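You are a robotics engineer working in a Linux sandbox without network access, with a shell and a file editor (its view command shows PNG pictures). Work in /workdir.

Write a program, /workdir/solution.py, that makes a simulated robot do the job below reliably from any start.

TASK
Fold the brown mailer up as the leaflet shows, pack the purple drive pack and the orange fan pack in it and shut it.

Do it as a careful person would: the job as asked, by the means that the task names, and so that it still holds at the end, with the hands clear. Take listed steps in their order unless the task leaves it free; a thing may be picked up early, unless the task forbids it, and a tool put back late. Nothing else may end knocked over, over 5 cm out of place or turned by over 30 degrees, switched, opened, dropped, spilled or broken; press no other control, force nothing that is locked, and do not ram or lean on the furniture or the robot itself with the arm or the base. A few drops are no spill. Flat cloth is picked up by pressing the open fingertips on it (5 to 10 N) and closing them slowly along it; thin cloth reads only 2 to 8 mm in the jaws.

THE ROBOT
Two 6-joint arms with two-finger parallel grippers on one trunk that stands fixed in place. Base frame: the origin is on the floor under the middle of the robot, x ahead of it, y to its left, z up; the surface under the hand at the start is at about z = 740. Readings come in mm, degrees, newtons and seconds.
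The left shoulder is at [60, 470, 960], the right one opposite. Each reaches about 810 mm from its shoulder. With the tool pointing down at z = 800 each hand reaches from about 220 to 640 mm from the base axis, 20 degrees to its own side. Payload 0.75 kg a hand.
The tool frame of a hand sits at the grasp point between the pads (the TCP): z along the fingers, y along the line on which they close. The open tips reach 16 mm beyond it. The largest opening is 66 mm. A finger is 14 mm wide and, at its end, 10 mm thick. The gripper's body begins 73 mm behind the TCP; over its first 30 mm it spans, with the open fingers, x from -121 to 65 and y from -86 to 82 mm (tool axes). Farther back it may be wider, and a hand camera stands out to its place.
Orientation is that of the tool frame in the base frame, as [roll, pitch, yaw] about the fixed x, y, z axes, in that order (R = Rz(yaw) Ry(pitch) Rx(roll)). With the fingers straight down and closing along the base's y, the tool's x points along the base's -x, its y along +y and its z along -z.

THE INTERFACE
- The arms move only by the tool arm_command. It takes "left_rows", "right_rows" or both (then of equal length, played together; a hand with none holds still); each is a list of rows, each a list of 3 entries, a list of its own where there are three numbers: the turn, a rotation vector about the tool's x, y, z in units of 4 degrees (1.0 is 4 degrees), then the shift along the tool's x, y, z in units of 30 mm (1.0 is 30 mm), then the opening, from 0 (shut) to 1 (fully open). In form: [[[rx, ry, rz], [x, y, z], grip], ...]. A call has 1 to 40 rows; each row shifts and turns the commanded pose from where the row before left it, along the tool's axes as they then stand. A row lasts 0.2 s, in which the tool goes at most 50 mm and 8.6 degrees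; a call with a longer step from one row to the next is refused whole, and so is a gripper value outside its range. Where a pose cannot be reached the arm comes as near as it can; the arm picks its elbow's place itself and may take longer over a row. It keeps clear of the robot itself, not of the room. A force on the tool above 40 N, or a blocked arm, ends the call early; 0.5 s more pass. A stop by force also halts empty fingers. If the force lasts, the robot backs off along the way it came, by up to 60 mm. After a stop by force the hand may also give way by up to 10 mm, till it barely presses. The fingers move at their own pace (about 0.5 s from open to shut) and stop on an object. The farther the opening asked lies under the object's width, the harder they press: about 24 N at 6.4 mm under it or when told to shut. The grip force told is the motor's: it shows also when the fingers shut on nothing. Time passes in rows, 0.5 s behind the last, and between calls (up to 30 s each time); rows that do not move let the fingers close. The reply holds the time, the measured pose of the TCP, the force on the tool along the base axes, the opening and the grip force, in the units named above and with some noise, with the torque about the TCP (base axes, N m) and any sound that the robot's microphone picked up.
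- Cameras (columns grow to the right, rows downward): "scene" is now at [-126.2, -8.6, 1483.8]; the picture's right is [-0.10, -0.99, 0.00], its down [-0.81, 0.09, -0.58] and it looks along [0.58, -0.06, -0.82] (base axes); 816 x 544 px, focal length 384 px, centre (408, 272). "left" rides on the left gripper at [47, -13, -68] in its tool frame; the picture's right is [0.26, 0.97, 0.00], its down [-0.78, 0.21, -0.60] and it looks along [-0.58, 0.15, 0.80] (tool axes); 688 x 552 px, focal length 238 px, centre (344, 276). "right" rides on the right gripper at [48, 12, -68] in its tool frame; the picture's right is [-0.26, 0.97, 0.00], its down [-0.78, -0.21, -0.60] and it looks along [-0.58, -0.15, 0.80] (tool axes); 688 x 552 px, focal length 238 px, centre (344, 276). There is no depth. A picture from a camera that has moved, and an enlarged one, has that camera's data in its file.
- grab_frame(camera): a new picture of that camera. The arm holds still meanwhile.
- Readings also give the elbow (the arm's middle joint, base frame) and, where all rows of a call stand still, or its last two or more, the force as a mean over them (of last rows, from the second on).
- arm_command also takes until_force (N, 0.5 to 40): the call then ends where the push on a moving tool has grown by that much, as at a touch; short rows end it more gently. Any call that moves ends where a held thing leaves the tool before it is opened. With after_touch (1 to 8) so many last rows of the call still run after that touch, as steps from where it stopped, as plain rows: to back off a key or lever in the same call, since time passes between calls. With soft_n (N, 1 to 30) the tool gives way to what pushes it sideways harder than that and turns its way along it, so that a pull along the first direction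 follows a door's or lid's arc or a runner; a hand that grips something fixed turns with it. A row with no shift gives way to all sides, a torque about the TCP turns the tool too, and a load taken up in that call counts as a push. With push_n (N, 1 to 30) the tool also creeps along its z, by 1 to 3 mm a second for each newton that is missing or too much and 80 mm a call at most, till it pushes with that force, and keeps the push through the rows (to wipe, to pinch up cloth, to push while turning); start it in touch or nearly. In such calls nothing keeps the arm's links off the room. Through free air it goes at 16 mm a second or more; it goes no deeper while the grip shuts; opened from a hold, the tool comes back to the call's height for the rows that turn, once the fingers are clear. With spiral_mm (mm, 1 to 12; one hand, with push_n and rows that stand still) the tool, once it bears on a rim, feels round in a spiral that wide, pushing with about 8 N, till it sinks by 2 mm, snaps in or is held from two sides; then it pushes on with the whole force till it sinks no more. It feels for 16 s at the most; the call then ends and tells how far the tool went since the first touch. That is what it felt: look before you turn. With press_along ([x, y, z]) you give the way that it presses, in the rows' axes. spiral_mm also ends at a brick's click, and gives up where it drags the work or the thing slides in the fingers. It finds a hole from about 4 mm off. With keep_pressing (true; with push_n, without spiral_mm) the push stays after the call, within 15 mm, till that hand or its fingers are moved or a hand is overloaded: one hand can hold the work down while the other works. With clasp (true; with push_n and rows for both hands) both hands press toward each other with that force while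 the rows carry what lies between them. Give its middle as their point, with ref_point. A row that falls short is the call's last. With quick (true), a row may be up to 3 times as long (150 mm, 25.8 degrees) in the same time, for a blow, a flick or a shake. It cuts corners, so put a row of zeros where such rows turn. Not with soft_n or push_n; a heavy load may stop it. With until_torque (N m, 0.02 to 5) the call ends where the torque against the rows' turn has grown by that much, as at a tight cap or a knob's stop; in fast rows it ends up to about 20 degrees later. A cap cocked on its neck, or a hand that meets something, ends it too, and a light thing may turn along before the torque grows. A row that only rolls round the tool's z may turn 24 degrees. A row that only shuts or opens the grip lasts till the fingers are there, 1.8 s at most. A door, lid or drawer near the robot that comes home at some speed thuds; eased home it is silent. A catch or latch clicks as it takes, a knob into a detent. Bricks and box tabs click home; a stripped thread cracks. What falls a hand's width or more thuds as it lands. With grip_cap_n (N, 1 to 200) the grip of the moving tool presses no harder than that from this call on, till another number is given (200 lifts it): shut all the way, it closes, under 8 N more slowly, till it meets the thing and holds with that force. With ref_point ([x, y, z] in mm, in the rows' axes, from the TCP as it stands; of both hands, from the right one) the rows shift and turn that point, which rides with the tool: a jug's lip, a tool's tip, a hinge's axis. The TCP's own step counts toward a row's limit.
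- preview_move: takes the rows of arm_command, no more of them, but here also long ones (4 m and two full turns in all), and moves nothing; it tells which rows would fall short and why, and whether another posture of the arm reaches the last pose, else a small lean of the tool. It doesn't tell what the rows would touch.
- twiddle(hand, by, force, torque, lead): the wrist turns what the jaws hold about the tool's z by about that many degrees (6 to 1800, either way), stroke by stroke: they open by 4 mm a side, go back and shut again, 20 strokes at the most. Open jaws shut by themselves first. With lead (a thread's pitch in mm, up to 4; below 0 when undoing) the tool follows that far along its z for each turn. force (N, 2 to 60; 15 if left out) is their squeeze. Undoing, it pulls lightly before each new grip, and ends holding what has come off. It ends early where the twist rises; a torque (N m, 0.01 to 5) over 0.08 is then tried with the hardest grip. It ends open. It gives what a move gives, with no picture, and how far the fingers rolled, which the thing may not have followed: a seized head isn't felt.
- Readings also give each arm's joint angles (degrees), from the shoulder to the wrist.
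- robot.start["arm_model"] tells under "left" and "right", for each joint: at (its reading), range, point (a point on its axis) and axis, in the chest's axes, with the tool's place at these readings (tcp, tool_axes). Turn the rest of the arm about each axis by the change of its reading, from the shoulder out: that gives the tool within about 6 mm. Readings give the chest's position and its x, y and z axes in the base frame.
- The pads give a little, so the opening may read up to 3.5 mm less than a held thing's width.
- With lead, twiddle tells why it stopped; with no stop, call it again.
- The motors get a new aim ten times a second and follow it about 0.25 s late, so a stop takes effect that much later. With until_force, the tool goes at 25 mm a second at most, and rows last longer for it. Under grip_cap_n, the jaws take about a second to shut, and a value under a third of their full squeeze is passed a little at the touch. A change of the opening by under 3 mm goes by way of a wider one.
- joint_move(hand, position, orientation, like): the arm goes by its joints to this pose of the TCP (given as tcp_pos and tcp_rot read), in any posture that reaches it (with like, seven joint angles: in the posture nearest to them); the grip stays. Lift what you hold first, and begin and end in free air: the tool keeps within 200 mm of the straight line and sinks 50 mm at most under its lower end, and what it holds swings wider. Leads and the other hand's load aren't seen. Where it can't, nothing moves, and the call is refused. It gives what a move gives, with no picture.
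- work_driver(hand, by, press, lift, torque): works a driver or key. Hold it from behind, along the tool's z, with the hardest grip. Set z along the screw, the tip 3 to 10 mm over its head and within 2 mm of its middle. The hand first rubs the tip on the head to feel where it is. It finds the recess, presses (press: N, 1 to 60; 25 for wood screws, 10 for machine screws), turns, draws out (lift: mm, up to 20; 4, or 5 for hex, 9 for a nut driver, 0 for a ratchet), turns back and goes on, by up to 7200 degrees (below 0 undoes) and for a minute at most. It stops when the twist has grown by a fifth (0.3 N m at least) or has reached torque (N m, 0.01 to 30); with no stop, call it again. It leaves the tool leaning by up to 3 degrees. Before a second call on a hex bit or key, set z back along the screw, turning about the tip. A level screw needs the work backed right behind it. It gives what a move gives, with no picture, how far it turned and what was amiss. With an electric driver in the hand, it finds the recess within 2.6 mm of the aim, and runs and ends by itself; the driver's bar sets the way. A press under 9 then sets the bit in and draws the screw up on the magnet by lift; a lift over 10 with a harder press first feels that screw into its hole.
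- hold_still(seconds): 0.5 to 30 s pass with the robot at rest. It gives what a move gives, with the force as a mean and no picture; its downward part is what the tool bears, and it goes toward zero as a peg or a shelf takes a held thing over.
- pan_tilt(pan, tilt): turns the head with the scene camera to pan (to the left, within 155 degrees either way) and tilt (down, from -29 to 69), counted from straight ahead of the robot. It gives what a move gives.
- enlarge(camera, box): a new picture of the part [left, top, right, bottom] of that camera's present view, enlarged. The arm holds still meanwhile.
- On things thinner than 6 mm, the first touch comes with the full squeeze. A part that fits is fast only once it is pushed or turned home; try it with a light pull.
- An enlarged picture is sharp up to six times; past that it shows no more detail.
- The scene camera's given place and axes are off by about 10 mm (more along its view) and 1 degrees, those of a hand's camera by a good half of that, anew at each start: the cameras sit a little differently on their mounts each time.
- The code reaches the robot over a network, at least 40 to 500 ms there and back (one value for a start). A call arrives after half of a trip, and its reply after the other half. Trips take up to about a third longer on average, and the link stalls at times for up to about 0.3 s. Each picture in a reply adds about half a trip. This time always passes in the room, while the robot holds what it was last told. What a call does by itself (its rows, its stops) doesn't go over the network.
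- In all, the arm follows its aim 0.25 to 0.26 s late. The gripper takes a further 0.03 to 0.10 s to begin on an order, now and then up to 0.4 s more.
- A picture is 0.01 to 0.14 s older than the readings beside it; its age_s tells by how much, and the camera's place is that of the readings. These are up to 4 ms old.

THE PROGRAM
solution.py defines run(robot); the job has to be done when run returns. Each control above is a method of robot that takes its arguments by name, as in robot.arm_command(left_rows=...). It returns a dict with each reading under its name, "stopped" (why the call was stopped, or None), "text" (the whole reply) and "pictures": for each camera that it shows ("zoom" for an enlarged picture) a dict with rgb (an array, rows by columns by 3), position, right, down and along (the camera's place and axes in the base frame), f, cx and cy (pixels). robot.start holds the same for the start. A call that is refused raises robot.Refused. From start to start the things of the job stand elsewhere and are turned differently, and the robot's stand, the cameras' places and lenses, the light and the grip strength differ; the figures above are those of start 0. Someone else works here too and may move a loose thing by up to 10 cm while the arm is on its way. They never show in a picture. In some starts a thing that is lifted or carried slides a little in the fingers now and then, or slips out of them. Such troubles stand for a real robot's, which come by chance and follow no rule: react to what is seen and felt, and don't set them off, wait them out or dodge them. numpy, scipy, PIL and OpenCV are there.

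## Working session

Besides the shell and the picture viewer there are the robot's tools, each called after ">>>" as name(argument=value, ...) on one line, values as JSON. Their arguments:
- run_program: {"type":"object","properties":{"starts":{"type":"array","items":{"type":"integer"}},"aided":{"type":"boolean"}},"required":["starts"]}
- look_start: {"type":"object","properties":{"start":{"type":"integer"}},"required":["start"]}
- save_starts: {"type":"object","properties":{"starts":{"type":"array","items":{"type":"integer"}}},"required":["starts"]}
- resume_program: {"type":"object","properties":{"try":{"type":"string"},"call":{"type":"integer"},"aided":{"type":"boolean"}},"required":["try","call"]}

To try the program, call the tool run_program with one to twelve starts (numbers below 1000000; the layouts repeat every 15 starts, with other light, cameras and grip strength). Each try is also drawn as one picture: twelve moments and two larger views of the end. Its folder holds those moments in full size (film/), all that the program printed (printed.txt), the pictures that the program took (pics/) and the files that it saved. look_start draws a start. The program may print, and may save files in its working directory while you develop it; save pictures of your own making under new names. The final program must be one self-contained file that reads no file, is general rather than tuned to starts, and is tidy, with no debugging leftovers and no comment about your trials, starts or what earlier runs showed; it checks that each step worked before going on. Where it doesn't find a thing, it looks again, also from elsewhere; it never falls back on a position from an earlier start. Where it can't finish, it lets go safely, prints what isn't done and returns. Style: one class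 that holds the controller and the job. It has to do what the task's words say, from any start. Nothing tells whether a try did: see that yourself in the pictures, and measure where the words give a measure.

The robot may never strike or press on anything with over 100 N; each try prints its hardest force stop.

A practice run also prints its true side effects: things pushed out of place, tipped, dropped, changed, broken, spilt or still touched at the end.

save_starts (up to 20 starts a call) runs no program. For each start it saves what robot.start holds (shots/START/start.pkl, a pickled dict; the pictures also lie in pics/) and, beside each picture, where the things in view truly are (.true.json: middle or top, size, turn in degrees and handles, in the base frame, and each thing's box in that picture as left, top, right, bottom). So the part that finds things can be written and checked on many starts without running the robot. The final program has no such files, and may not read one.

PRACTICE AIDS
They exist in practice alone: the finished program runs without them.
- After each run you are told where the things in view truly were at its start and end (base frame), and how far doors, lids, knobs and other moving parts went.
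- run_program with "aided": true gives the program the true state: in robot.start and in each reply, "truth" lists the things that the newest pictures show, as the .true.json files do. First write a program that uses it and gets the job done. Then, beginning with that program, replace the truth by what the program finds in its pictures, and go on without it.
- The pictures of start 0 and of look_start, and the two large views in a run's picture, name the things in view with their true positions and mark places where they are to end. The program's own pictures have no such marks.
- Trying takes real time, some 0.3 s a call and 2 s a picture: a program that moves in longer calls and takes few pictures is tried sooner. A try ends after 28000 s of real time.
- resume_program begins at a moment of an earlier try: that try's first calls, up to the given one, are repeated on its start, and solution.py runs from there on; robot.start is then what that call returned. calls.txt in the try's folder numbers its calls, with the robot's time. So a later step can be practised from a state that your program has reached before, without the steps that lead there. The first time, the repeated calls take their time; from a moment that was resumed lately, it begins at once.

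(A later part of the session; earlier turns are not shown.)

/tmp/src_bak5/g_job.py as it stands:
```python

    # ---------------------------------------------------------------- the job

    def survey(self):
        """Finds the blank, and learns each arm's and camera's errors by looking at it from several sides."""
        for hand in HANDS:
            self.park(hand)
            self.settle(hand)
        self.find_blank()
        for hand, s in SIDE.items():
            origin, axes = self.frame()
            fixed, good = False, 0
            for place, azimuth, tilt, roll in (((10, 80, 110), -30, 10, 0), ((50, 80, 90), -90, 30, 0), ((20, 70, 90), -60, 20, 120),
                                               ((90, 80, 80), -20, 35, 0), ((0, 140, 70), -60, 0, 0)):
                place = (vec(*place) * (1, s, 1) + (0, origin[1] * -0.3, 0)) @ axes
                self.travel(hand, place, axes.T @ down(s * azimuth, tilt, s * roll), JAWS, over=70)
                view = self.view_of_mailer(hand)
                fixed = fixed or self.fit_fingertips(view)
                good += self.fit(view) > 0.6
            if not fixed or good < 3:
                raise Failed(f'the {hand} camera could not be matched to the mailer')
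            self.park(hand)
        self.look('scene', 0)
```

```bash
cd /workdir; cat src/f_move.py src/g_job.py src/g_plan.py
```

```text
    # ---------------------------------------------------------------- moving

    def call(self, name, **arguments):
        try:
            reply = getattr(self.robot, name)(**arguments)
        except self.robot.Refused as refusal:
            raise Failed(f'{name} was refused ({refusal})') from refusal
        self.reading.update(reply)
        self.clicks += 'click' in reply['text']
        return reply

    def take_readings(self):
        """Both hands aim at where they stand, as they do after a stop."""
        for hand in HANDS:
            self.sent[hand], self.aim[hand], self.load[hand] = self.read_pose(hand), self.joints(hand), np.zeros(3)

    def led(self, hand, q, sliding, push):
        """Where the motors must aim to bring the soft joints to q against weight, friction and a push."""
        p, R, points, axes = self.forward(hand, q)
        stretch = vec(1, np.linalg.norm((points[4] - points[0])[:2]) / 1000)
        torques = np.cross(axes, p + TIP * R[:, 2] - points) @ push / 1000
        return q + self.trim[hand] + stretch @ SAG + stretch @ FRICTION * sliding + GIVE * torques

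    def settle(self, hand):
        """A move by the joints on the spot: after it the commanded pose is known exactly."""
        q = self.led(hand, self.aim[hand], 0, self.load[hand])
        p, R = self.sent[hand] = self.forward(hand, q)[:2]
        self.call('joint_move', hand=hand, position=list(p), like=list(np.insert(q, 2, 0)),
                  orientation=list(Rotation.from_matrix(R).as_euler('xyz', degrees=True)))

    def frame(self):
        return vec(*self.x[:2], TABLE), turn(Z, self.x[2])

    def error(self, hand):
        return self.x[OFFSET[hand]] + self.x[PLAY[hand]]

    def pose_at(self, hand, q):
        """The fingertips' true place and axes at these joint readings."""
        origin, axes = self.frame()
        p, R = self.forward(hand, q + self.error(hand))[:2]
        return (p + TIP * R[:, 2] - origin) @ axes, axes.T @ R

    def tip(self, hand):
        return self.pose_at(hand, self.joints(hand))[0]

    def aimed(self, hand):
        return self.pose_at(hand, self.aim[hand])

    def solve(self, hand, p, R):
        """The joint readings that put the fingertips there, or None."""
        origin, axes = self.frame()
        q = self.inverse(hand, origin + axes @ (p - TIP * R[:, 2]), axes @ R)
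        if q is not None and (q - self.error(hand) > LOW).all() and (q - self.error(hand) < HIGH).all():
            return q - self.error(hand)
        return None

    @staticmethod
    def body(hand, grip):
        """The hand as boxes in its tool frame: lower and upper corners."""
        y, w = -13 * SIDE[hand], grip / 2
        boxes = [(-22, 27, -80, 80, -98, -73), (-42, 18, -23, 23, -135, -95), (-121, -70, -22, 22, -138, -95),
                 (-75, -40, -22, 22, -135, -112), (25, 64, y - 13, y + 13, -92, -68), (-30, 30, -30, 30, -230, -135)]
        for x, y, low, high in ((8, 11, -2, 16), (14, 16, -20, -2), (21, 22, -38, -20), (28, 27, -73, -38)):
            boxes += [(-x, x, w, w + y, low, high), (-x, x, -w - y, -w, low, high)]
        return vec(*boxes)[:, ::2], vec(*boxes)[:, 1::2]

    def body_points(self, hand, grip):
        low, high = self.body(hand, grip)
        grid = np.mgrid[0:1:3j, 0:1:7j, 0:1:3j].reshape(3, -1).T
        return (low[:, None] + grid * (high - low)[:, None]).reshape(-1, 3)

    def clearance(self, joints, grips):
        """The gap between the two hands."""
        poses = {hand: self.forward(hand, joints[hand] + self.error(hand))[:2] for hand in HANDS}
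        gap = np.inf
        if np.linalg.norm(poses['left'][0] - poses['right'][0]) < 400:
            for hand, other in OTHER.items():
                points = self.body_points(hand, grips[hand]) @ poses[hand][1].T + poses[hand][0]
                points = (points - poses[other][0]) @ poses[other][1]
                low, high = self.body(other, grips[other])
                outside = np.maximum(0, np.maximum(low[:, None] - points, points - high[:, None]))
                gap = min(gap, np.linalg.norm(outside, axis=2).min())
        return gap

    def move(self, paths, pace=20.0, least=1):
        """Takes each hand through its list of (place, axes, opening, push); what is None or left out stays."""
        axes = self.frame()[1]
        now = {hand: [*self.aimed(hand), self.grip[hand], self.load[hand] @ axes] for hand in paths}
        tracks = {hand: [] for hand in paths}
        for k in range(max(map(len, paths.values()))):
            goals, count = {}, least
            for hand, path in paths.items():
                given = (*path[min(k, len(path) - 1)], None, None, None)
                goals[hand] = [old if new is None else np.array(new, float) for old, new in zip(now[hand], given)]
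                count = max(count, np.linalg.norm(goals[hand][0] - now[hand][0]) / pace,
                            np.linalg.norm(rotvec(now[hand][1].T @ goals[hand][1])) / min(6.5, 2 + pace / 2))
            count = int(np.ceil(count))
            for hand, (p, R, grip, push) in goals.items():
                p0, R0, grip0, push0 = now[hand]
                for t in np.arange(1, count + 1) / count:
                    q = self.solve(hand, p0 + t * (p - p0), R0 @ turn(t * rotvec(R0.T @ R)))
                    if q is None:
                        raise Failed(f'the {hand} hand cannot reach {np.round(p)}')
                    tracks[hand].append((q, grip0 + t * (grip - grip0), axes @ (push0 + t * (push - push0))))
            now = goals
        self.play(tracks)

    def go(self, hand, *path, pace=20.0, least=1):
        self.move({hand: path}, pace, least)

    def play(self, tracks):
        """Sends tracks of (joints, opening, push)."""
        steps = len(next(iter(tracks.values())))
        gap = self.clearance(self.aim, self.grip)
        for k in range(steps):
            joints = {**self.aim, **{hand: track[k][0] for hand, track in tracks.items()}}
            if self.clearance(joints, {**self.grip, **{hand: track[k][1] for hand, track in tracks.items()}}) < min(2, gap):
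                raise Failed('the hands would meet')
        rows = {hand + '_rows': [] for hand in tracks}
        for hand, track in tracks.items():
            trailing = self.joints(hand)
            for k, (q, grip, push) in enumerate(track + 3 * track[-1:]):
                sliding = np.clip((q - trailing) / 0.02, -1, 1) * (k < steps + 2)
                trailing = trailing + 0.4 * (q - trailing)
                p, R = self.forward(hand, self.led(hand, q, sliding, push))[:2]
                p0, R0 = self.sent[hand]
                spin, shift = rotvec(R0.T @ R), (p - p0) @ R0
                spin *= 8.5 / max(np.linalg.norm(spin), 8.5)
                shift *= 49 / max(np.linalg.norm(shift), 49)
                rows[hand + '_rows'].append([list(spin / 4), list(shift / 30), float(np.clip(grip / JAWS, 0, 1))])
                self.sent[hand] = p0 + R0 @ shift, R0 @ turn(spin)
            self.aim[hand], self.grip[hand], self.load[hand] = track[-1]
        for k in range(0, steps + 3, 40):
            stopped = self.call('arm_command', **{name: part[k:k + 40] for name, part in rows.items()})['stopped']
            if stopped:
                self.take_readings()
                if 'left the tool' in stopped:
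                    return self.play({hand: track[-1:] * 2 for hand, track in tracks.items()})
                raise Failed(f'a hand was stopped ({stopped})')

    def squeeze(self, hand, opening, rows=2):
        """Moves the fingers alone, which no sudden giving of the card can stop."""
        self.grip[hand] = opening
        self.call('arm_command', **{hand + '_rows': rows * [[[0, 0, 0], [0, 0, 0], opening / JAWS]]})

    def pinch(self, hand):
        self.go(hand, (None, None, 0), least=4)
        if self.reading[hand + '_gripper_width'] < 0.4:
            raise Failed(f'the {hand} fingers missed the card')

    def let_up(self, hand):
        """Takes the push off before the fingertips move, so that they drag nothing along."""
        self.go(hand, (None, None, None, 2 * Z), (self.aimed(hand)[0] + 6 * Z, None, None, 0 * Z), least=3)
        self.doubt(POSE, (3, 3, 1))

    def room(self, hand, q, grip):
        """The gap between a hand, with what it holds, and the mailer."""
        Rs, ts = self.placed(self.x)
        p, R = self.forward(hand, q + self.error(hand))[:2]
        points = (np.einsum('nij,nj->ni', Rs[self.skin[0]], self.skin[1]) + ts[self.skin[0]] - p) @ R
        low, high = self.body(hand, grip)
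        if self.held[hand]:
            half = vec(*PACKS[self.held[hand]]) * (0.5, 0.5, 1)
            low, high = np.vstack([low, TIP * Z - half]), np.vstack([high, TIP * Z + half])
        return np.linalg.norm(np.maximum(0, np.maximum(low[:, None] - points, points - high[:, None])), axis=2).min()

    def route(self, hand, places, first, last):
        """Joints along straight lines through places, as the wrist turns by its joints from first to last; or None."""
        lengths = np.cumsum(np.r_[0, np.linalg.norm(np.diff(places, axis=0), axis=1) + 1])
        count = int(max(np.abs(last - first).sum() / 9, np.abs(last - first).max() / 6, lengths[-1] / 30)) + 2
        route = []
        for t in np.arange(1, count + 1) / count:
            q = first + t * (last - first)
            place = vec(*[np.interp(t * lengths[-1], lengths, k) for k in np.transpose(places)])
            straight = self.solve(hand, place, self.pose_at(hand, q)[1])
            if straight is None and len(places) > 2:
                return None
            route.append(q if straight is None else straight)
        return route

    def travel(self, hand, p, R, grip=None, over=120):
        """Up to a height, across by a way that is clear of the mailer, and down to a pose."""
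        if self.load[hand].any():
            self.let_up(hand)
        p, (p0, R0) = vec(*p), self.aimed(hand)
        grip = self.grip[hand] if grip is None else grip
        first, last = (place + max(0, over - place[2]) * Z for place in (p0, p))
        ends = self.solve(hand, first, R0), self.solve(hand, last, R)
        if ends[0] is None or ends[1] is None:
            raise Failed(f'the {hand} hand cannot reach {np.round(p)}')
        wanted, best = min(20, *(self.room(hand, q, grip) - 2 for q in ends)), (-1, None)
        for detour in ((), [(-20, 230, 130)], [(-20, 150, 200)], [(-50, 100, 130), (0, 280, 130)], [(-20, 60, 240)], [(140, 260, 150)]):
            detour = sorted((vec(*place) * (1, SIDE[hand], 1) for place in detour), key=lambda place: np.linalg.norm(place - first))
            route = self.route(hand, [first, *detour, last], *ends)
            gap = min(self.room(hand, q, max(grip, self.grip[hand])) for q in route) if route else -1
            best = max(best, (gap, route), key=lambda option: option[0])
            if gap >= wanted:
                break
        if best[0] < min(wanted, 4):
            raise Failed(f'the {hand} hand has no clear way to {np.round(p)}')
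        if p0[2] < over:
            self.go(hand, (first,), pace=30)
        self.play({hand: [(q, grip, np.zeros(3)) for q in best[1]]})
        if np.linalg.norm(self.tip(hand) - self.aimed(hand)[0]) > 8:
            self.settle(hand)
        self.learn_trim(hand)
        if p[2] < over:
            self.go(hand, (p,), pace=25)
            self.learn_trim(hand)

    def learn_trim(self, hand):
        """In free air, what the joints fall short of their aim is led by from now on."""
        self.trim[hand] = np.clip(self.trim[hand] + 0.4 * np.clip(self.aim[hand] - self.joints(hand), -0.6, 0.6), -1.5, 1.5)

    def park(self, hand, over=120):
        """Out of the head camera's way, beside the work."""
        origin, axes = self.frame()
        place = (vec(330, 390 * SIDE[hand], 980) - origin) @ axes
        if np.linalg.norm(self.aimed(hand)[0] - place) > 20:
            self.travel(hand, place, axes.T @ down(0, 0), over=over)

    def let_go(self):
        """From wherever a step has ended: frees the card, draws each hand back along its fingers and parks it."""
        hands = sorted(HANDS, key=lambda hand: hand == self.holder)
        self.holder = None
        for hand in hands:
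            with suppress(Failed):
                if self.load[hand].any():
                    self.go(hand, (None, None, None, 0 * Z), least=3)
                width = self.reading[hand + '_gripper_width']
                if width > 0.4 and not self.held[hand]:
                    self.go(hand, (None, None, min(width + 40, JAWS)), least=4)
                p, R = self.aimed(hand)
                if p[2] < 220:
                    self.go(hand, (p - 20 * R[:, 2] + 5 * Z,), pace=5)
                    self.go(hand, (p - 100 * R[:, 2] + 5 * Z,), pace=12)
        for hand in hands:
            with suppress(Failed):
                self.settle(hand)
                self.park(hand)

    # ---------------------------------------------------------------- getting ready

    def calibrate(self, hand):
        """Learns the errors of an arm and its camera by looking at the blank from several sides."""
        s, (origin, axes) = SIDE[hand], self.frame()
        fixed, matched = False, 0
        for place, azimuth, tilt, roll in (((10, 80, 110), -30, 10, 0), ((50, 80, 90), -90, 30, 0), ((20, 70, 90), -60, 20, 120),
                                           ((90, 80, 80), -20, 35, 0), ((0, 140, 70), -60, 0, 0)):
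            place = (vec(*place) * (1, s, 1) + (0, origin[1] * -0.3, 0)) @ axes
            self.travel(hand, place, axes.T @ down(s * azimuth, tilt, s * roll), JAWS, over=70)
            view = self.view_of_mailer(hand)
            fixed = fixed or self.fit_fingertips(view)
            matched += self.fit(view, 0.55)
        self.park(hand)
        return fixed and matched >= 3

    def survey(self):
        """Finds the blank, calibrates both arms on it while it lies still, and maps the bench."""
        for hand in HANDS:
            self.park(hand)
            self.settle(hand)
        self.find_mailer()
        for hand in HANDS:
            for _ in range(4):
                before = self.x.copy(), self.P.copy()
                try:
                    matched = self.calibrate(hand)
                except Failed:
                    matched = False
                    self.let_go()
                found, seen = self.support(self.view_of_mailer('scene'), self.x).sum(1)
                if matched and found > 0.7 * seen:
                    break
                self.x, self.P = before
                self.find_mailer()
            else:
                raise Failed(f'the {hand} camera could not be matched to the mailer')
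        for name in PACKS:
            self.packs[name] = self.find_pack(name)
        self.map_bench()

    def map_bench(self):
        """Marks, seen from above, what stands on the table besides the mailer and its packs, and finds the table's edge."""
        view = self.picture('scene', vec(420, 0, TABLE), 360)
        rgb = np.log(cv2.GaussianBlur(np.float32(view['rgb']), (0, 0), 0.6) + 8)
        light = self.top_view(view, cv2.erode(rgb.mean(2), np.ones((3, 3))), BENCH_X, BENCH_Y, 0)
        hues = np.diff(self.top_view(view, cv2.blur(rgb, (3, 3)), BENCH_X, BENCH_Y, 0), axis=2)
        mailer = self.mark_out([self.flat_outline(name, self.x[POSE]) for name in self.names], 7)
        middle = (np.abs(BENCH_X - 430) < 130) & (np.abs(BENCH_Y) < 330)[:, None] & ~mailer
        hues -= np.median(hues[middle], 0)
        level = np.median(light[middle])
        local = cv2.medianBlur(np.uint8(np.clip(128 + 80 * (light - level), 0, 255)), 15) / 80 - 1.6 + level
        coloured = (np.abs(hues) > 0.13).any(2) & ~(mailer & (hues.sum(2) < 0.05))
        things = coloured | (light < level - 1.0) & ~mailer | (light < local - 0.22) & ~mailer
        clear = cv2.erode(np.uint8(~things & ~mailer & (light > level - 0.45)), np.ones((3, 7))) > 0
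        self.edge = np.percentile(BENCH_X[clear[np.abs(BENCH_Y) < 330].argmax(1)], 25) - 9
        things &= BENCH_X > self.edge + 12
        for name, place in self.packs.items():
            things &= ~self.mark_out([self.pack_outline(name, place)], 20)
        _, parts, stats, _ = cv2.connectedComponentsWithStats(np.uint8(things))
        self.things = things & (stats[parts, 2:4].max(2) > 8)
        self.beyond = (cv2.morphologyEx(np.uint8(~clear & ~mailer), cv2.MORPH_OPEN, np.ones((25, 25))) > 0) | (BENCH_X < self.edge)

    def flat_outline(self, name, pose):
        return np.array(self.panels[name][2]) @ turn(Z, pose[2])[:2, :2].T + pose[:2]

    @staticmethod
    def pack_outline(name, place):
        return vec((1, 1), (1, -1), (-1, -1), (-1, 1)) * PACKS[name][:2] / 2 @ turn(Z, place[2])[:2, :2].T + place[:2]

    @staticmethod
    def mark_out(outlines, margin=0):
        """A mask of the bench with these outlines filled."""
        mask = np.zeros((len(BENCH_Y), len(BENCH_X)), np.uint8)
        for outline in outlines:
            cv2.fillPoly(mask, [np.int32(np.rint((outline - (BENCH_X[0], BENCH_Y[0])) / CELL))], 1)
        return CELL * cv2.distanceTransform(1 - mask, cv2.DIST_L2, 3) <= margin

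    @staticmethod
    def gaps_to(mask):
        """A function that tells how far points (x, y) lie from a mask of the bench; negative inside it."""
        mask = cv2.morphologyEx(np.uint8(mask), cv2.MORPH_CLOSE, np.ones((7, 7)))
        gaps = CELL * (cv2.distanceTransform(1 - mask, cv2.DIST_L2, 3) - cv2.distanceTransform(mask, cv2.DIST_L2, 3))

        def gap(points):
            cells = np.clip(np.rint((points - (BENCH_X[0], BENCH_Y[0])) / CELL).astype(int), 0, (len(BENCH_X) - 1, len(BENCH_Y) - 1))
            return gaps[cells[..., 1], cells[..., 0]]
        return gap

    def footprint(self, poses, fingers=False):
        """Points (x, y) of what lies flat of the mailer in each pose, and of where the fingers meet the table round it."""
        lying = ~self.carries[np.r_[False, np.abs(self.x[FOLDS]) > 60]].any(0)
        points = self.skin[1][lying[self.skin[0]], :2][::2]
        if fingers:
            reaches = [(u, s * v) for s in (1, -1) for u in (-15, 0, 15) for v in (222, 232, 240)]
            reaches += [(u, s * v) for s in (1, -1) for u in (145, 165) for v in (145, 158)] * bool(lying[self.names.index('lid')])
            points = np.vstack([points, reaches])
        poses = np.array(poses, float)[..., None, :]
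        c, s = cos(poses[..., 2]), sin(poses[..., 2])
        return poses[..., :2] + np.stack([c * points[:, 0] - s * points[:, 1], s * points[:, 0] + c * points[:, 1]], -1)

    def workable(self, pose):
        """Whether both arms reach every fold with the mailer in this pose."""
        return 336 < pose[0] < 414 and -64 < pose[1] < 104 and abs(pose[2]) < 7

    def plan_drag(self):
        """Poses through which to slide the mailer, from where it lies to where nothing is in the way of the work."""
        to_things, here = self.gaps_to(self.things), self.x[POSE].copy()
        to_packs = self.gaps_to(self.mark_out([self.pack_outline(*pack) for pack in self.packs.items()]))

        def crowding(gap, poses, margin, fingers=False):
            short = np.maximum(margin - gap(self.footprint(poses, fingers)), 0)
            return short.max(-1) + 0.01 * short.sum(-1)

        goals = np.vstack([np.mgrid[342:408:5, -55:96:5, -4:5:4].reshape(3, -1).T, here])
        x, y, yaw = goals.T
        cost = (crowding(to_things, goals, 16, True) + np.minimum(0.3 * crowding(to_packs, goals, 14, True), 2)
                + 0.03 * np.abs(x - 378) + 0.1 * np.maximum(355 - x, 0) + 0.03 * np.abs(y - 10) + 0.3 * np.abs(yaw)
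                + 0.3 * np.maximum(self.edge + 122 - x, 0) * (self.angle('front') < 20))
        cost[-1] += -4 if self.workable(here) else np.inf
        if cost.argmin() == len(goals) - 1:
            return here[None]
        goal = goals[cost.argmin()]
        bends = np.mgrid[-30:31:30, -60:61:20, -1:2].reshape(3, -1).T * (1, 1, (goal[2] - here[2]) / 2)
        shares = np.linspace(0, 1, 9)[:, None]
        paths = here + shares * (goal - here) + (1 - np.abs(2 * shares - 1)) * bends[:, None]
        return paths[(crowding(to_things, paths, 10).mean(1) + 0.02 * np.abs(bends).sum(1)).argmin()]

    def drag(self, path):
        """Slides the mailer through poses with two fingertips pressed on its floor."""
        hand = 'left' if path[0, 1] + path[-1, 1] > 0 else 'right'
        self.set_down(hand, (-3, 0), across(hand, 4, 10) if self.angle('back') > 45 else down(-90 * SIDE[hand], 4), 9, grip=56)
        (p, R), axes = self.aimed(hand), self.frame()[1]
        turns = [turn(Z, yaw - self.x[2]) for yaw in path[:, 2]]
        self.go(hand, *[(vec(*(pose[:2] - self.x[:2]), 0) @ axes + spin @ p, spin @ R) for pose, spin in zip(path[1:], turns[1:])], pace=4)
        self.doubt(POSE, (8, 8, 4), path[-1])
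        self.park(hand)

    def clear_way(self, name, path):
        """Sets a pack aside if it lies on the mailer, in its way or where the fingers will need room."""
        swept = np.vstack([*self.footprint(path), self.footprint(path[-1], True)])
        to_mailer = self.gaps_to(self.mark_out(swept[:, None], 5))
        room = np.mgrid[-1:1:7j, -1:1:5j].reshape(2, -1).T * PACKS[name][:2] / 2
        here = self.packs[name]
        if to_mailer(here[:2] + room @ turn(Z, here[2])[:2, :2].T).min() > 1:
            return
        others = [self.pack_outline(*pack) for pack in self.packs.items() if pack[0] != name]
        to_things, side = self.gaps_to(self.things | self.beyond | self.mark_out(others)), np.sign(here[1])
        places = np.mgrid[280:601:10, 120:451:10, -40:41:20].reshape(3, -1).T * (1, side, 1) + (0, 0, here[2])
        points = places[:, None, :2] + np.array([room @ turn(Z, yaw)[:2, :2].T for yaw in places[:, 2]])
        cost = (np.maximum(28 - to_things(points), 0).max(1) + np.maximum(22 - to_mailer(points), 0).max(1)
                + 0.03 * np.linalg.norm(places - here, axis=1) + 0.3 * np.maximum(np.hypot(places[:, 0] - 60, 470 - side * places[:, 1]) - 530, 0))
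        hand = self.pick(name)
        self.put_down(hand, places[cost.argmin()])
        self.park(hand)
        self.packs[name] = self.find_pack(name)

    def lay_out(self):
        """Makes room, and brings the mailer to where it can be worked on."""
        for _ in range(5):
            try:
                path = self.plan_drag()
                for name in PACKS:
                    self.clear_way(name, path)
                if len(path) == 1:
                    return
                self.drag(path)
            except Failed:
                self.let_go()
                self.put_back()
            self.gauge()
            self.packs = {name: self.find_pack(name) for name in PACKS}
        if not self.workable(self.x):
            raise Failed('the mailer could not be slid to where both arms reach it')
```

```bash
cd /workdir; cat src/h_fold.py src/h_pack.py src/i_shut.py
```

```text
    # ---------------------------------------------------------------- folding

    def set_down(self, hand, place, R, force, grip=0, surface=2, over=120):
        """Puts the fingertips on the card or the table and leaves them pressing there."""
        p = vec(*place[:2], surface + 7 * abs(R[2, 0]) + (grip / 2 + 10) * abs(R[2, 1]))
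        self.travel(hand, p + 25 * Z, R, grip, over)
        self.look(hand)
        self.go(hand, (p + 10 * Z, R), (p + 1.5 * Z,), pace=5)
        self.go(hand, (p, None, None, -force * Z), least=3)

    def pry(self, hand, hinge, out, radius, upright, start, tilt):
        """Raises a flat panel by pressing the back of a finger on its edge and following that edge up and inward.

        The hand leans outward by start at first and by tilt at the end. Returns a function that gives the pose
        with the finger's leading corner at an angle and a distance from the hinge.
        """
        def pose(angle, distance, lean=tilt, push=0.0, press=0.0):
            swing = turn(np.cross(Z, out), lean)
            corner = vec(*hinge, 0) + distance * (out * cos(angle) + Z * sin(angle))
            return corner + swing @ (10 * out + 7 * abs(upright[2, 0]) * Z), swing @ upright, None, -push * out - press * Z

        self.set_down(hand, *pose(0, radius + 6, start)[:2], 4, surface=0, over=90)
        self.go(hand, pose(0, radius, start, 6, 3), pace=1.5)
        self.go(hand, pose(4, radius, start, 6, -2), *[pose(a, radius, start, 6 * cos(a)) for a in (11, 18, 25)],
                pose(35, radius, 0.6 * start, 4), pose(45, radius - 1, 0, 3), pose(56, radius - 5, tilt, 1.5), pace=4)
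        return pose

    def raise_front(self, hand):
        s = SIDE[hand]
        self.set_down(OTHER[hand], (40, 0), down(90 * s, 42), 15)
        pose = self.pry(hand, (-48.5, 30 * s), -U, 55.8, down(-90 * s, 8), -20, 5)
        self.go(hand, pose(70, 45), pose(90, 42), pace=4)
        self.go(hand, *[pose(a, 42, 10) for a in (105, 120, 135, 148, 160)], pace=5)
        self.call('hold_still', seconds=20)
        self.go(hand, *[pose(a, 42, 5) for a in (145, 130, 110, 90, 70)], pace=8)
        self.expect({'front': 88})

    def on_wing(self, hand, back, lid, wing=0, grip=0, press=0, v=110):
        """The pose in which a hand pinches its wing, or the lid through it, from the side."""
        s = SIDE[hand]
        R, t = self.panel(hand + ' wing', {'back': back, 'lid': lid, hand + ' wing': wing})
        return R @ vec(158, v * s, 1) + t, R @ down(-90 * s, 90, -90 * s), grip, -press * Z

    def hold_lid(self, hand):
        """Pinches the standing lid from the side, sets the back wall upright and presses the mailer down by it."""
        back, lid = self.angle('back'), self.angle('lid')
        self.travel(hand, *self.on_wing(hand, back, lid, v=165)[:2], 40, over=130)
        self.look(hand)
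        back, lid = self.angle('back'), self.angle('lid')
        self.go(hand, self.on_wing(hand, back, lid, 0, 40, v=150), self.on_wing(hand, back, lid, 0, 30, v=68), pace=12)
        self.go(hand, self.on_wing(hand, back, lid, 0, 0, v=68), least=4)
        self.go(hand, self.on_wing(hand, back, lid, 0, 0, 4, v=68), self.on_wing(hand, 90, -22, 0, 0, 10, v=68), pace=4, least=2)
        self.expect({'back': 90, 'lid': -22}, 3)

    def free_lid(self, hand):
        self.go(hand, self.on_wing(hand, 88, -15, 0, 0, v=68), least=3)
        self.go(hand, self.on_wing(hand, 88, -15, 0, 40, v=68), least=3)
        self.go(hand, self.on_wing(hand, 88, -15, 0, 40, v=165))

    def fold_ear(self, hand, wall, reach=130, seconds=10):
        """Sweeps an ear round with a leaning finger, low down so that its wall is not bent."""
        s, out = SIDE[hand], (-1 if wall == 'front' else 1)

        def pose(angle, radius=33, height=13):
            p = vec(out * (48.5 - radius * sin(angle)), s * (93.5 + radius * cos(angle)), height)
            if wall == 'back':
                return p, down(s * np.interp(angle, (30, 120), (-90, -68)), 42), 0
            opening = np.interp(angle, (15, 70, 100, 140), (0, 42, 42, 26))
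            return p - U * (opening / 2 + min(opening, 5)), down(-90 * s, 42), opening

        p, R, _ = pose(-40, 42)
        self.travel(hand, p + vec(0, 35 * s, 45), R, 0, over=100)
        self.look(hand)
        self.go(hand, (p,), pace=10)
        self.go(hand, *[pose(a) for a in np.linspace(-20, reach, 11)], pace=5)
        self.call('hold_still', seconds=seconds)
        self.go(hand, *[pose(a) for a in np.linspace(reach, 50, 6)], pose(45, 45, 25), pose(30, 70, 60), pace=8)
        self.expect({f'{hand} {wall} ear': 85}, 10)

    def raise_back(self, hand):
        """Raises the back wall by the lid's wing, and over-bends it by pressing down on it."""
        s, other = SIDE[hand], OTHER[hand]
        self.set_down(other, (155, -50 * s), down(55 * s, 44), 15)
        pose = self.pry(hand, (155, 87.5 * s), s * V, 46.9, down(0, 20), -12, 10)
        self.go(hand, pose(45, 44, 10), (vec(158, 150 * s, 30),), pace=6)
        self.expect({hand + ' wing': 28})
        R = self.on_wing(hand, 0, 0, 45)[1]
        self.go(hand, (vec(158, 140 * s, 32), R, 36))
        self.go(hand, (vec(158, 114 * s, 21), R, 24), self.on_wing(hand, 0, 0, 45, 18), pace=5)
        self.go(hand, self.on_wing(hand, 0, 0, 45), least=4)
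        self.expect({hand + ' wing': 45})
        self.set_down(other, (-5, -30 * s), across(other, 20, 12), 15)
        self.go(hand, *[self.on_wing(hand, a, 0, 45 - a / 2) for a in range(10, 91, 10)], pace=8)
        self.go(hand, self.on_wing(hand, 90, 0, 0, 0, 5), least=2)
        self.park(other)
        self.go(hand, *[self.on_wing(hand, 90 + a, -0.8 * a, -0.38 * a, 0, 5 - a / 20) for a in range(10, 61, 10)], pace=5)
        self.call('hold_still', seconds=20)
        self.go(hand, *[self.on_wing(hand, *folds) for folds in ((135, -36, -14), (115, -28, -7), (100, -22), (88, -20))], pace=8)
        self.go(hand, self.on_wing(hand, 88, -20, 0, 40), least=4)
        self.go(hand, self.on_wing(hand, 88, -20, 0, 40, v=165))
        self.expect({'back': 86, 'lid': -20, hand + ' wing': 0})

    def astride(self, hand, v, z, lean, opening):
        """The pose over a side wall in which the inner fingertip's pad is at v and z."""
        s = SIDE[hand]
        twist = 0.8 * max(lean - 8, 0) + max(v - 125, 0) * (0.16 + max(s * self.x[1], 0) / 700)
        return (vec(0, s * (v + opening / 2 * cos(lean)), z - opening / 2 * sin(lean)),
                turn(Z, s * twist) @ across(hand, lean, 5), opening)

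    def steps(self, hand, *steps, pace=5):
        for step in steps:
            self.go(hand, self.astride(hand, *step), pace=pace)

    def raise_side(self, hand):
        """Raises a side wall, and presses its narrow top down flat so that the upper of its two creases folds first."""
        s = SIDE[hand]
        self.pry(hand, (0, 156.4 * s), s * V, 55.9, down(0, 8, 180), -15, 5)
        self.steps(hand, (170, 62, 10, 0), (145, 79, 15, 0), (115, 88, 20, 0), (100, 88, 20, 0))
        self.steps(hand, (140, 95, 20, 0), (210, 85, 20, 0), (210, 25, 20, 0), pace=12)
        self.steps(hand, (175, 28, 20, 0), (150, 38, 20, 0), (128, 45, 20, 0), (112, 48, 15, 0), (110, 60, 8, 0), (106, 71, 4, 0))
        self.steps(hand, (99, 71, 2, 0), (96, 66, 0, 0), (95, 62, 0, 0), pace=2)
        self.go(hand, self.astride(hand, 95, 61, 0, 0) + (-10 * Z - 2 * s * V,), pace=2, least=4)
        self.go(hand, self.astride(hand, 92, 58, 0, 0) + (-20 * Z - 7 * s * V,), pace=2, least=6)
        self.go(hand, self.astride(hand, 92, 58, -5, 0) + (-20 * Z - 2 * s * V,), pace=2, least=3)
        self.call('hold_still', seconds=10)
        self.go(hand, (None, None, None, 0 * Z), least=3)
        self.steps(hand, (105, 85, 10, 0), (140, 105, 20, 30), pace=8)

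    def roll_side(self, hand):
        """The inner finger rolls the side wall over the ears, while the outer finger backs it."""
        self.steps(hand, (115, 88, 20, 40), (92, 88, 20, 66), (76, 80, 20, 66), (66, 68, 20, 62),
                   (62, 57, 19, 46), (66, 42, 12, 33), (76, 31, 5, 22))
        self.steps(hand, (72, 22, 2, 28), (74, 18, 0, 26), (84, 18, 0, 20), pace=3)

    def seat_tab(self, hand):
        """Pinches the two walls together, and draws the inner one down with a light grip till its tab clicks home."""
        self.squeeze(hand, 0)
        self.squeeze(hand, 3.5)
        self.go(hand, (self.aimed(hand)[0] - 6 * Z, None, None, -15 * Z), pace=1.5)
        clicked = 'click' in self.reading['text']
        self.go(hand, (None, None, None, -3 * Z), least=2)
        self.squeeze(hand, 22)
        return clicked

    # ---------------------------------------------------------------- packing

    def in_box(self, place):
        """A pack's corners in the mailer's frame."""
        origin, axes = self.frame()
        return (place - origin[:2]) @ axes[:2, :2]

    def grasp(self, hand, name, place):
        """The pose that takes a pack across its width, as upright as the arm's reach and the things round it allow."""
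        size, (origin, axes), to_things = PACKS[name], self.frame(), self.gaps_to(self.things)
        p = (vec(*place[:2], TABLE + 5) - origin) @ axes
        boxed = self.angle('back') > 45 and abs(p[0]) < 50 and abs(p[1]) < 95
        options = []
        for yaw in place[2] + np.arange(0, 360, 90 if size[0] == size[1] else 180):
            fingers = place[:2] + np.outer((-1, 1), turn(Z, yaw)[:2, 1]) * (size[1] / 2 + 12)
            crowding = 60 * abs(cos(yaw - self.x[2])) if boxed else 2 * max(14 - to_things(fingers).min(), 0)
            for pitch in range(-24, 25, 4):
                for roll in range(-6, 7, 3):
                    R = turn(V, -8 * boxed) @ turn(Z, yaw - self.x[2]) @ turn(U, roll) @ down(0, pitch)
                    q = self.solve(hand, p, R)
                    if q is not None and min((q - LOW).min(), (HIGH - q).min()) > 3 and q[2] > 20:
                        options.append((crowding + abs(pitch) + 3 * abs(roll) + abs(q[5]) / 60 + abs(q[5] - self.aim[hand][5]) / 60, R))
        if not options:
            raise Failed(f'the {name} pack is out of reach')
        R = min(options, key=lambda option: option[0])[1]
        p[2] = 3 + 2 * boxed + 7 * abs(R[2, 0]) + (size[1] / 2 + 10) * abs(R[2, 1])
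        return p, R, boxed

    def pick(self, name):
        """Takes a pack up, after a last look at it from close by; returns the hand that has it."""
        size, place = PACKS[name], self.packs[name]
        hand = 'left' if place[1] > 0 else 'right'
        for _ in range(3):
            p, R, boxed = self.grasp(hand, name, place)
            self.travel(hand, p - (95 if boxed else 55) * R[:, 2], R, size[1] + (8 if boxed else 14), over=110)
            before, place = place, self.spot(self.picture(hand), name)
            if place is None:
                raise Failed(f'the {name} pack was not where it had been')
            self.packs[name] = place
            if np.linalg.norm(place[:2] - before[:2]) < 12:
                break
        p, R, _ = self.grasp(hand, name, place)
        self.go(hand, (p - 30 * R[:, 2], R), (p,), pace=8)
        self.squeeze(hand, 0, 4)
        self.held[hand], self.hold = name, vec(0, TIP + (p[2] - 1 - size[2] / 2) / abs(R[2, 2]), np.degrees(np.arcsin(R[2, 0])))
        self.check_hold(hand)
        self.go(hand, (p - 30 * R[:, 2],), (p - 90 * R[:, 2],), pace=8)
        self.check_hold(hand)
        return hand

    def check_hold(self, hand):
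        name = self.held[hand]
        if not -5 < self.reading[hand + '_gripper_width'] - PACKS[name][1] < 3:
            self.held[hand] = None
            raise Failed(f'the {name} pack is not in the fingers')

    def see_hold(self, hand):
        """Measures how the pack sits in the fingers: its shifts along the tool's x and z, and its pitch."""
        self.check_hold(hand)
        name, view = self.held[hand], self.picture(hand)
        p, R = self.forward(hand, view['joints'] + self.error(hand))[:2]
        for hull in view['blobs'][name][:1]:
            misfit, hold = self.fit_outline(view, hull, PACKS[name], lambda k: (p + R @ vec(k[0], 0, k[1]), R @ turn(V, k[2])), [self.hold])
            if misfit < 2:
                self.hold = hold

    def setting(self, hand, middle, yaws, tilt=0):
        """The pose that sets the held pack's middle there, at whichever turn suits the arm."""
        poses = []
        for yaw in yaws:
            R = turn(V, -tilt) @ down(yaw, 0) @ turn(V, -self.hold[2])
            p = middle - R @ vec(self.hold[0], 0, self.hold[1] - TIP)
            p[2] = max(p[2], 4 + 7 * abs(R[2, 0]) + 33 * abs(R[2, 1]))
            q = self.solve(hand, p, R)
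            if q is not None:
                poses.append((-min((q - LOW).min(), (HIGH - q).min(), 20) + abs(q[5]) / 30, p, R))
        if not poses:
            raise Failed(f'the {hand} hand cannot set the pack down')
        return min(poses, key=lambda pose: pose[0])[1:]

    def release(self, hand, p, R, opening):
        self.go(hand, (p - 45 * R[:, 2], R), (p + 8 * Z,), pace=10)
        self.go(hand, (p, None, None, -2 * Z), pace=3)
        self.squeeze(hand, PACKS[self.held[hand]][1] + opening)
        self.held[hand] = None
        self.go(hand, (p - 45 * R[:, 2], None, None, 0 * Z), (p - 100 * R[:, 2],), pace=10)

    def put_down(self, hand, place):
        """Sets the held pack on the table."""
        origin, axes = self.frame()
        middle = (vec(*place[:2], TABLE + PACKS[self.held[hand]][2] / 2) - origin) @ axes
        p, R = self.setting(hand, middle, place[2] - self.x[2] + vec(0, 180))
        self.travel(hand, p - 60 * R[:, 2], R, over=100)
        self.release(hand, p, R, 12)

    def put_back(self):
        for hand in HANDS:
            if self.held[hand]:
                with suppress(Failed):
                    self.put_down(hand, self.packs[self.held[hand]])
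                    self.park(hand)

    def stow(self, hand):
        """Sets the held pack on the mailer's floor, with the hand tilted away from the lid."""
        name = self.held[hand]
        middle = vec(5, STOWED[name], 2 + PACKS[name][2] / 2 + PACKS[name][1] / 2 * sin(8))
        p, R = self.setting(hand, middle, (90, -90), 8)
        self.travel(hand, p - 105 * R[:, 2], R, over=115)
        self.look(hand)
        self.see_hold(hand)
        self.release(hand, *self.setting(hand, middle, [90 * np.sign(-R[1, 0])], 8), 6)

    def stowed(self, name):
        """Whether a pack lies on the floor, clear of where the wings, the tuck and the other pack come down."""
        u, v = self.in_box(self.pack_outline(name, self.packs[name])).T
        return u.min() > -44 and u.max() < 51 and np.abs(v).max() < 84.5 and abs(v.mean() - STOWED[name]) < 4.5

    def pack(self, name):
        for _ in range(6):
            try:
                hand = next((hand for hand in HANDS if self.held[hand]), None)
                if hand is None:
                    self.packs[name] = self.find_pack(name)
                    if self.stowed(name):
                        return
                    hand = self.pick(name)
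                self.stow(hand)
                self.park(hand)
            except Failed:
                self.let_go()
            self.gauge()
        raise Failed(f'the {name} pack does not lie in its place in the mailer')

    # ---------------------------------------------------------------- shutting

    def crease_tuck(self, hand):
        """Pinches the tuck from the side and bends it as far as it must go to enter, so that it keeps a spring."""
        s = SIDE[hand]

        def pose(tuck, grip=0, v=63):
            R, t = self.panel('tuck', {'tuck': tuck})
            return R @ vec(238, v * s, 1) + t, R @ down(-90 * s, 90, 90 * s), grip

        self.travel(hand, *pose(0, v=150)[:2], 36, over=150)
        self.look(hand)
        self.go(hand, pose(0, 36, 110), pose(0, 30), pace=12)
        self.squeeze(hand, 0)
        self.go(hand, *[pose(a) for a in np.linspace(12, 120, 10)], pace=6)
        self.call('hold_still', seconds=10)
        self.go(hand, *[pose(a) for a in np.linspace(110, 68, 4)], pace=6)
        self.squeeze(hand, 30)
        self.go(hand, pose(68, 30, 150))
        self.expect({'tuck': 68})

    def fold_wing(self, hand, gap=22):
        """One finger sweeps the wing round while the other gets behind the lid; then they crimp it between them."""
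        s = SIDE[hand]

        def pose(v, depth, opening):
            R, t = self.panel('lid', {})
            return R @ vec(160, v * s, 1 + depth - opening / 2) + t, R @ down(-90 * s, 90, -90 * s), opening

        self.travel(hand, *pose(165, -28, 0), over=130)
        self.go(hand, pose(124, -28, 0), pace=12)
        self.go(hand, pose(124, -10, 0), pose(121, 6, 10), pose(114, 18, 26), pose(103, 27, 38), pose(90, 30, 42),
                pose(74, 29, 42), pose(58, 27, 38), pose(42, 27, 36), pose(42, gap - 1, gap), pace=5)
        self.call('hold_still', seconds=10)
        self.go(hand, pose(42, 58, JAWS), pace=4)
        self.go(hand, pose(125, 58, JAWS), pace=12)
        self.expect({hand + ' wing': 92}, 14)

    def hold_rim(self, hand):
        """Presses the mailer down by the outer edge of a side wall, which leaves the lid and its wing their way."""
        s = SIDE[hand]
        p, R = vec(0, 97.5 * s, 56.5), down(-90 * s, 38, 180)
        self.travel(hand, p + vec(0, 30 * s, 35), R, 60, over=110)
        self.look(hand)
        self.go(hand, (p + 12 * Z,), (p + 2 * Z,), pace=6)
        self.go(hand, (p, None, None, -15 * Z - 3 * s * V), least=5)

    def lower_lid(self, hand):
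        """Hooks the lid from behind and draws it down till its wings are between the side walls."""
        s = SIDE[hand]

        def pose(lid, off=0):
            R, t = self.panel('lid', {'back': 90, 'lid': lid})
            return R @ vec(186, 10 * s, 0) + t + (10 + off) * U, down(-90 * s, 36), 0

        lid = self.angle('back') + self.angle('lid') - 90
        p, R, _ = pose(lid, 28)
        self.travel(hand, p + 30 * Z, R, 0, over=190)
        self.go(hand, (p,), pose(lid + 10, 10), pace=10)
        self.go(hand, *[pose(a) for a in np.linspace(10, 64, 7)], pace=5)
        self.call('hold_still', seconds=10)
        self.go(hand, pose(50), pose(36), pose(20, 20), pace=10)
        self.expect({'back': 90, 'lid': 36, 'tuck': self.angle('tuck')}, (3, 8, 5))

    def over_corner(self, hand, lid, tuck, ahead, behind, off=(0, 0)):
        """The pose with one fingertip on the tuck and one on the lid, so far from the crease between them."""
        s, folds = SIDE[hand], {'back': 91, 'lid': lid, 'tuck': tuck}
        a, b = (R @ vec(199.1 + along, -15 * s, -gap) + t for (R, t), along, gap in
                ((self.panel('tuck', folds), ahead, off[0]), (self.panel('lid', folds), -behind, off[1])))
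        tilt = np.degrees(np.arctan2(b[2] - a[2], b[0] - a[0]))
        return (a + b) / 2 + 3 * Z, turn(V, -tilt) @ down(-90 * s, 25), min(np.linalg.norm(a - b), JAWS)

    def tuck_in(self, hand):
        """Bends the tuck between the fingers, leads its edge in behind the front wall and presses the lid home."""
        lid, tuck = self.angle('back') + self.angle('lid') - 91, self.angle('tuck')
        p, R, opening = self.over_corner(hand, lid, tuck, 36, 10, (8, 12))
        self.travel(hand, p + 20 * Z, R, opening, over=160)
        self.go(hand, (p,), self.over_corner(hand, lid + 2, tuck + 4, 36, 12, (0, 8)), pace=8)
        for step in ((42, 86, 36, 16, (0, 8)), (44, 101, 36, 20, (0, 8)), (47, 115, 36, 24, (0, 4)), (53, 115, 35, 25), (59, 113, 31, 25),
                     (64, 109, 26, 25), (68, 104, 21, 25), (71, 100, 18, 25, (10, 0)), (78, 95, 10, 25, (22, 0)), (86, 90, 4, 25, (28, 0)),
                     (92, 90, 4, 25, (28, 0))):
            self.go(hand, self.over_corner(hand, *step), pace=3)
        self.go(hand, self.over_corner(hand, 92, 90, 4, 25, (28, 0)) + (-5 * Z,), least=3)
        self.call('hold_still', seconds=20)
        self.go(hand, (None, None, None, 0 * Z), (self.aimed(hand)[0] + 50 * Z,), pace=6)
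        self.expect({'back': 88, 'lid': 90, 'tuck': 90}, 4)
```

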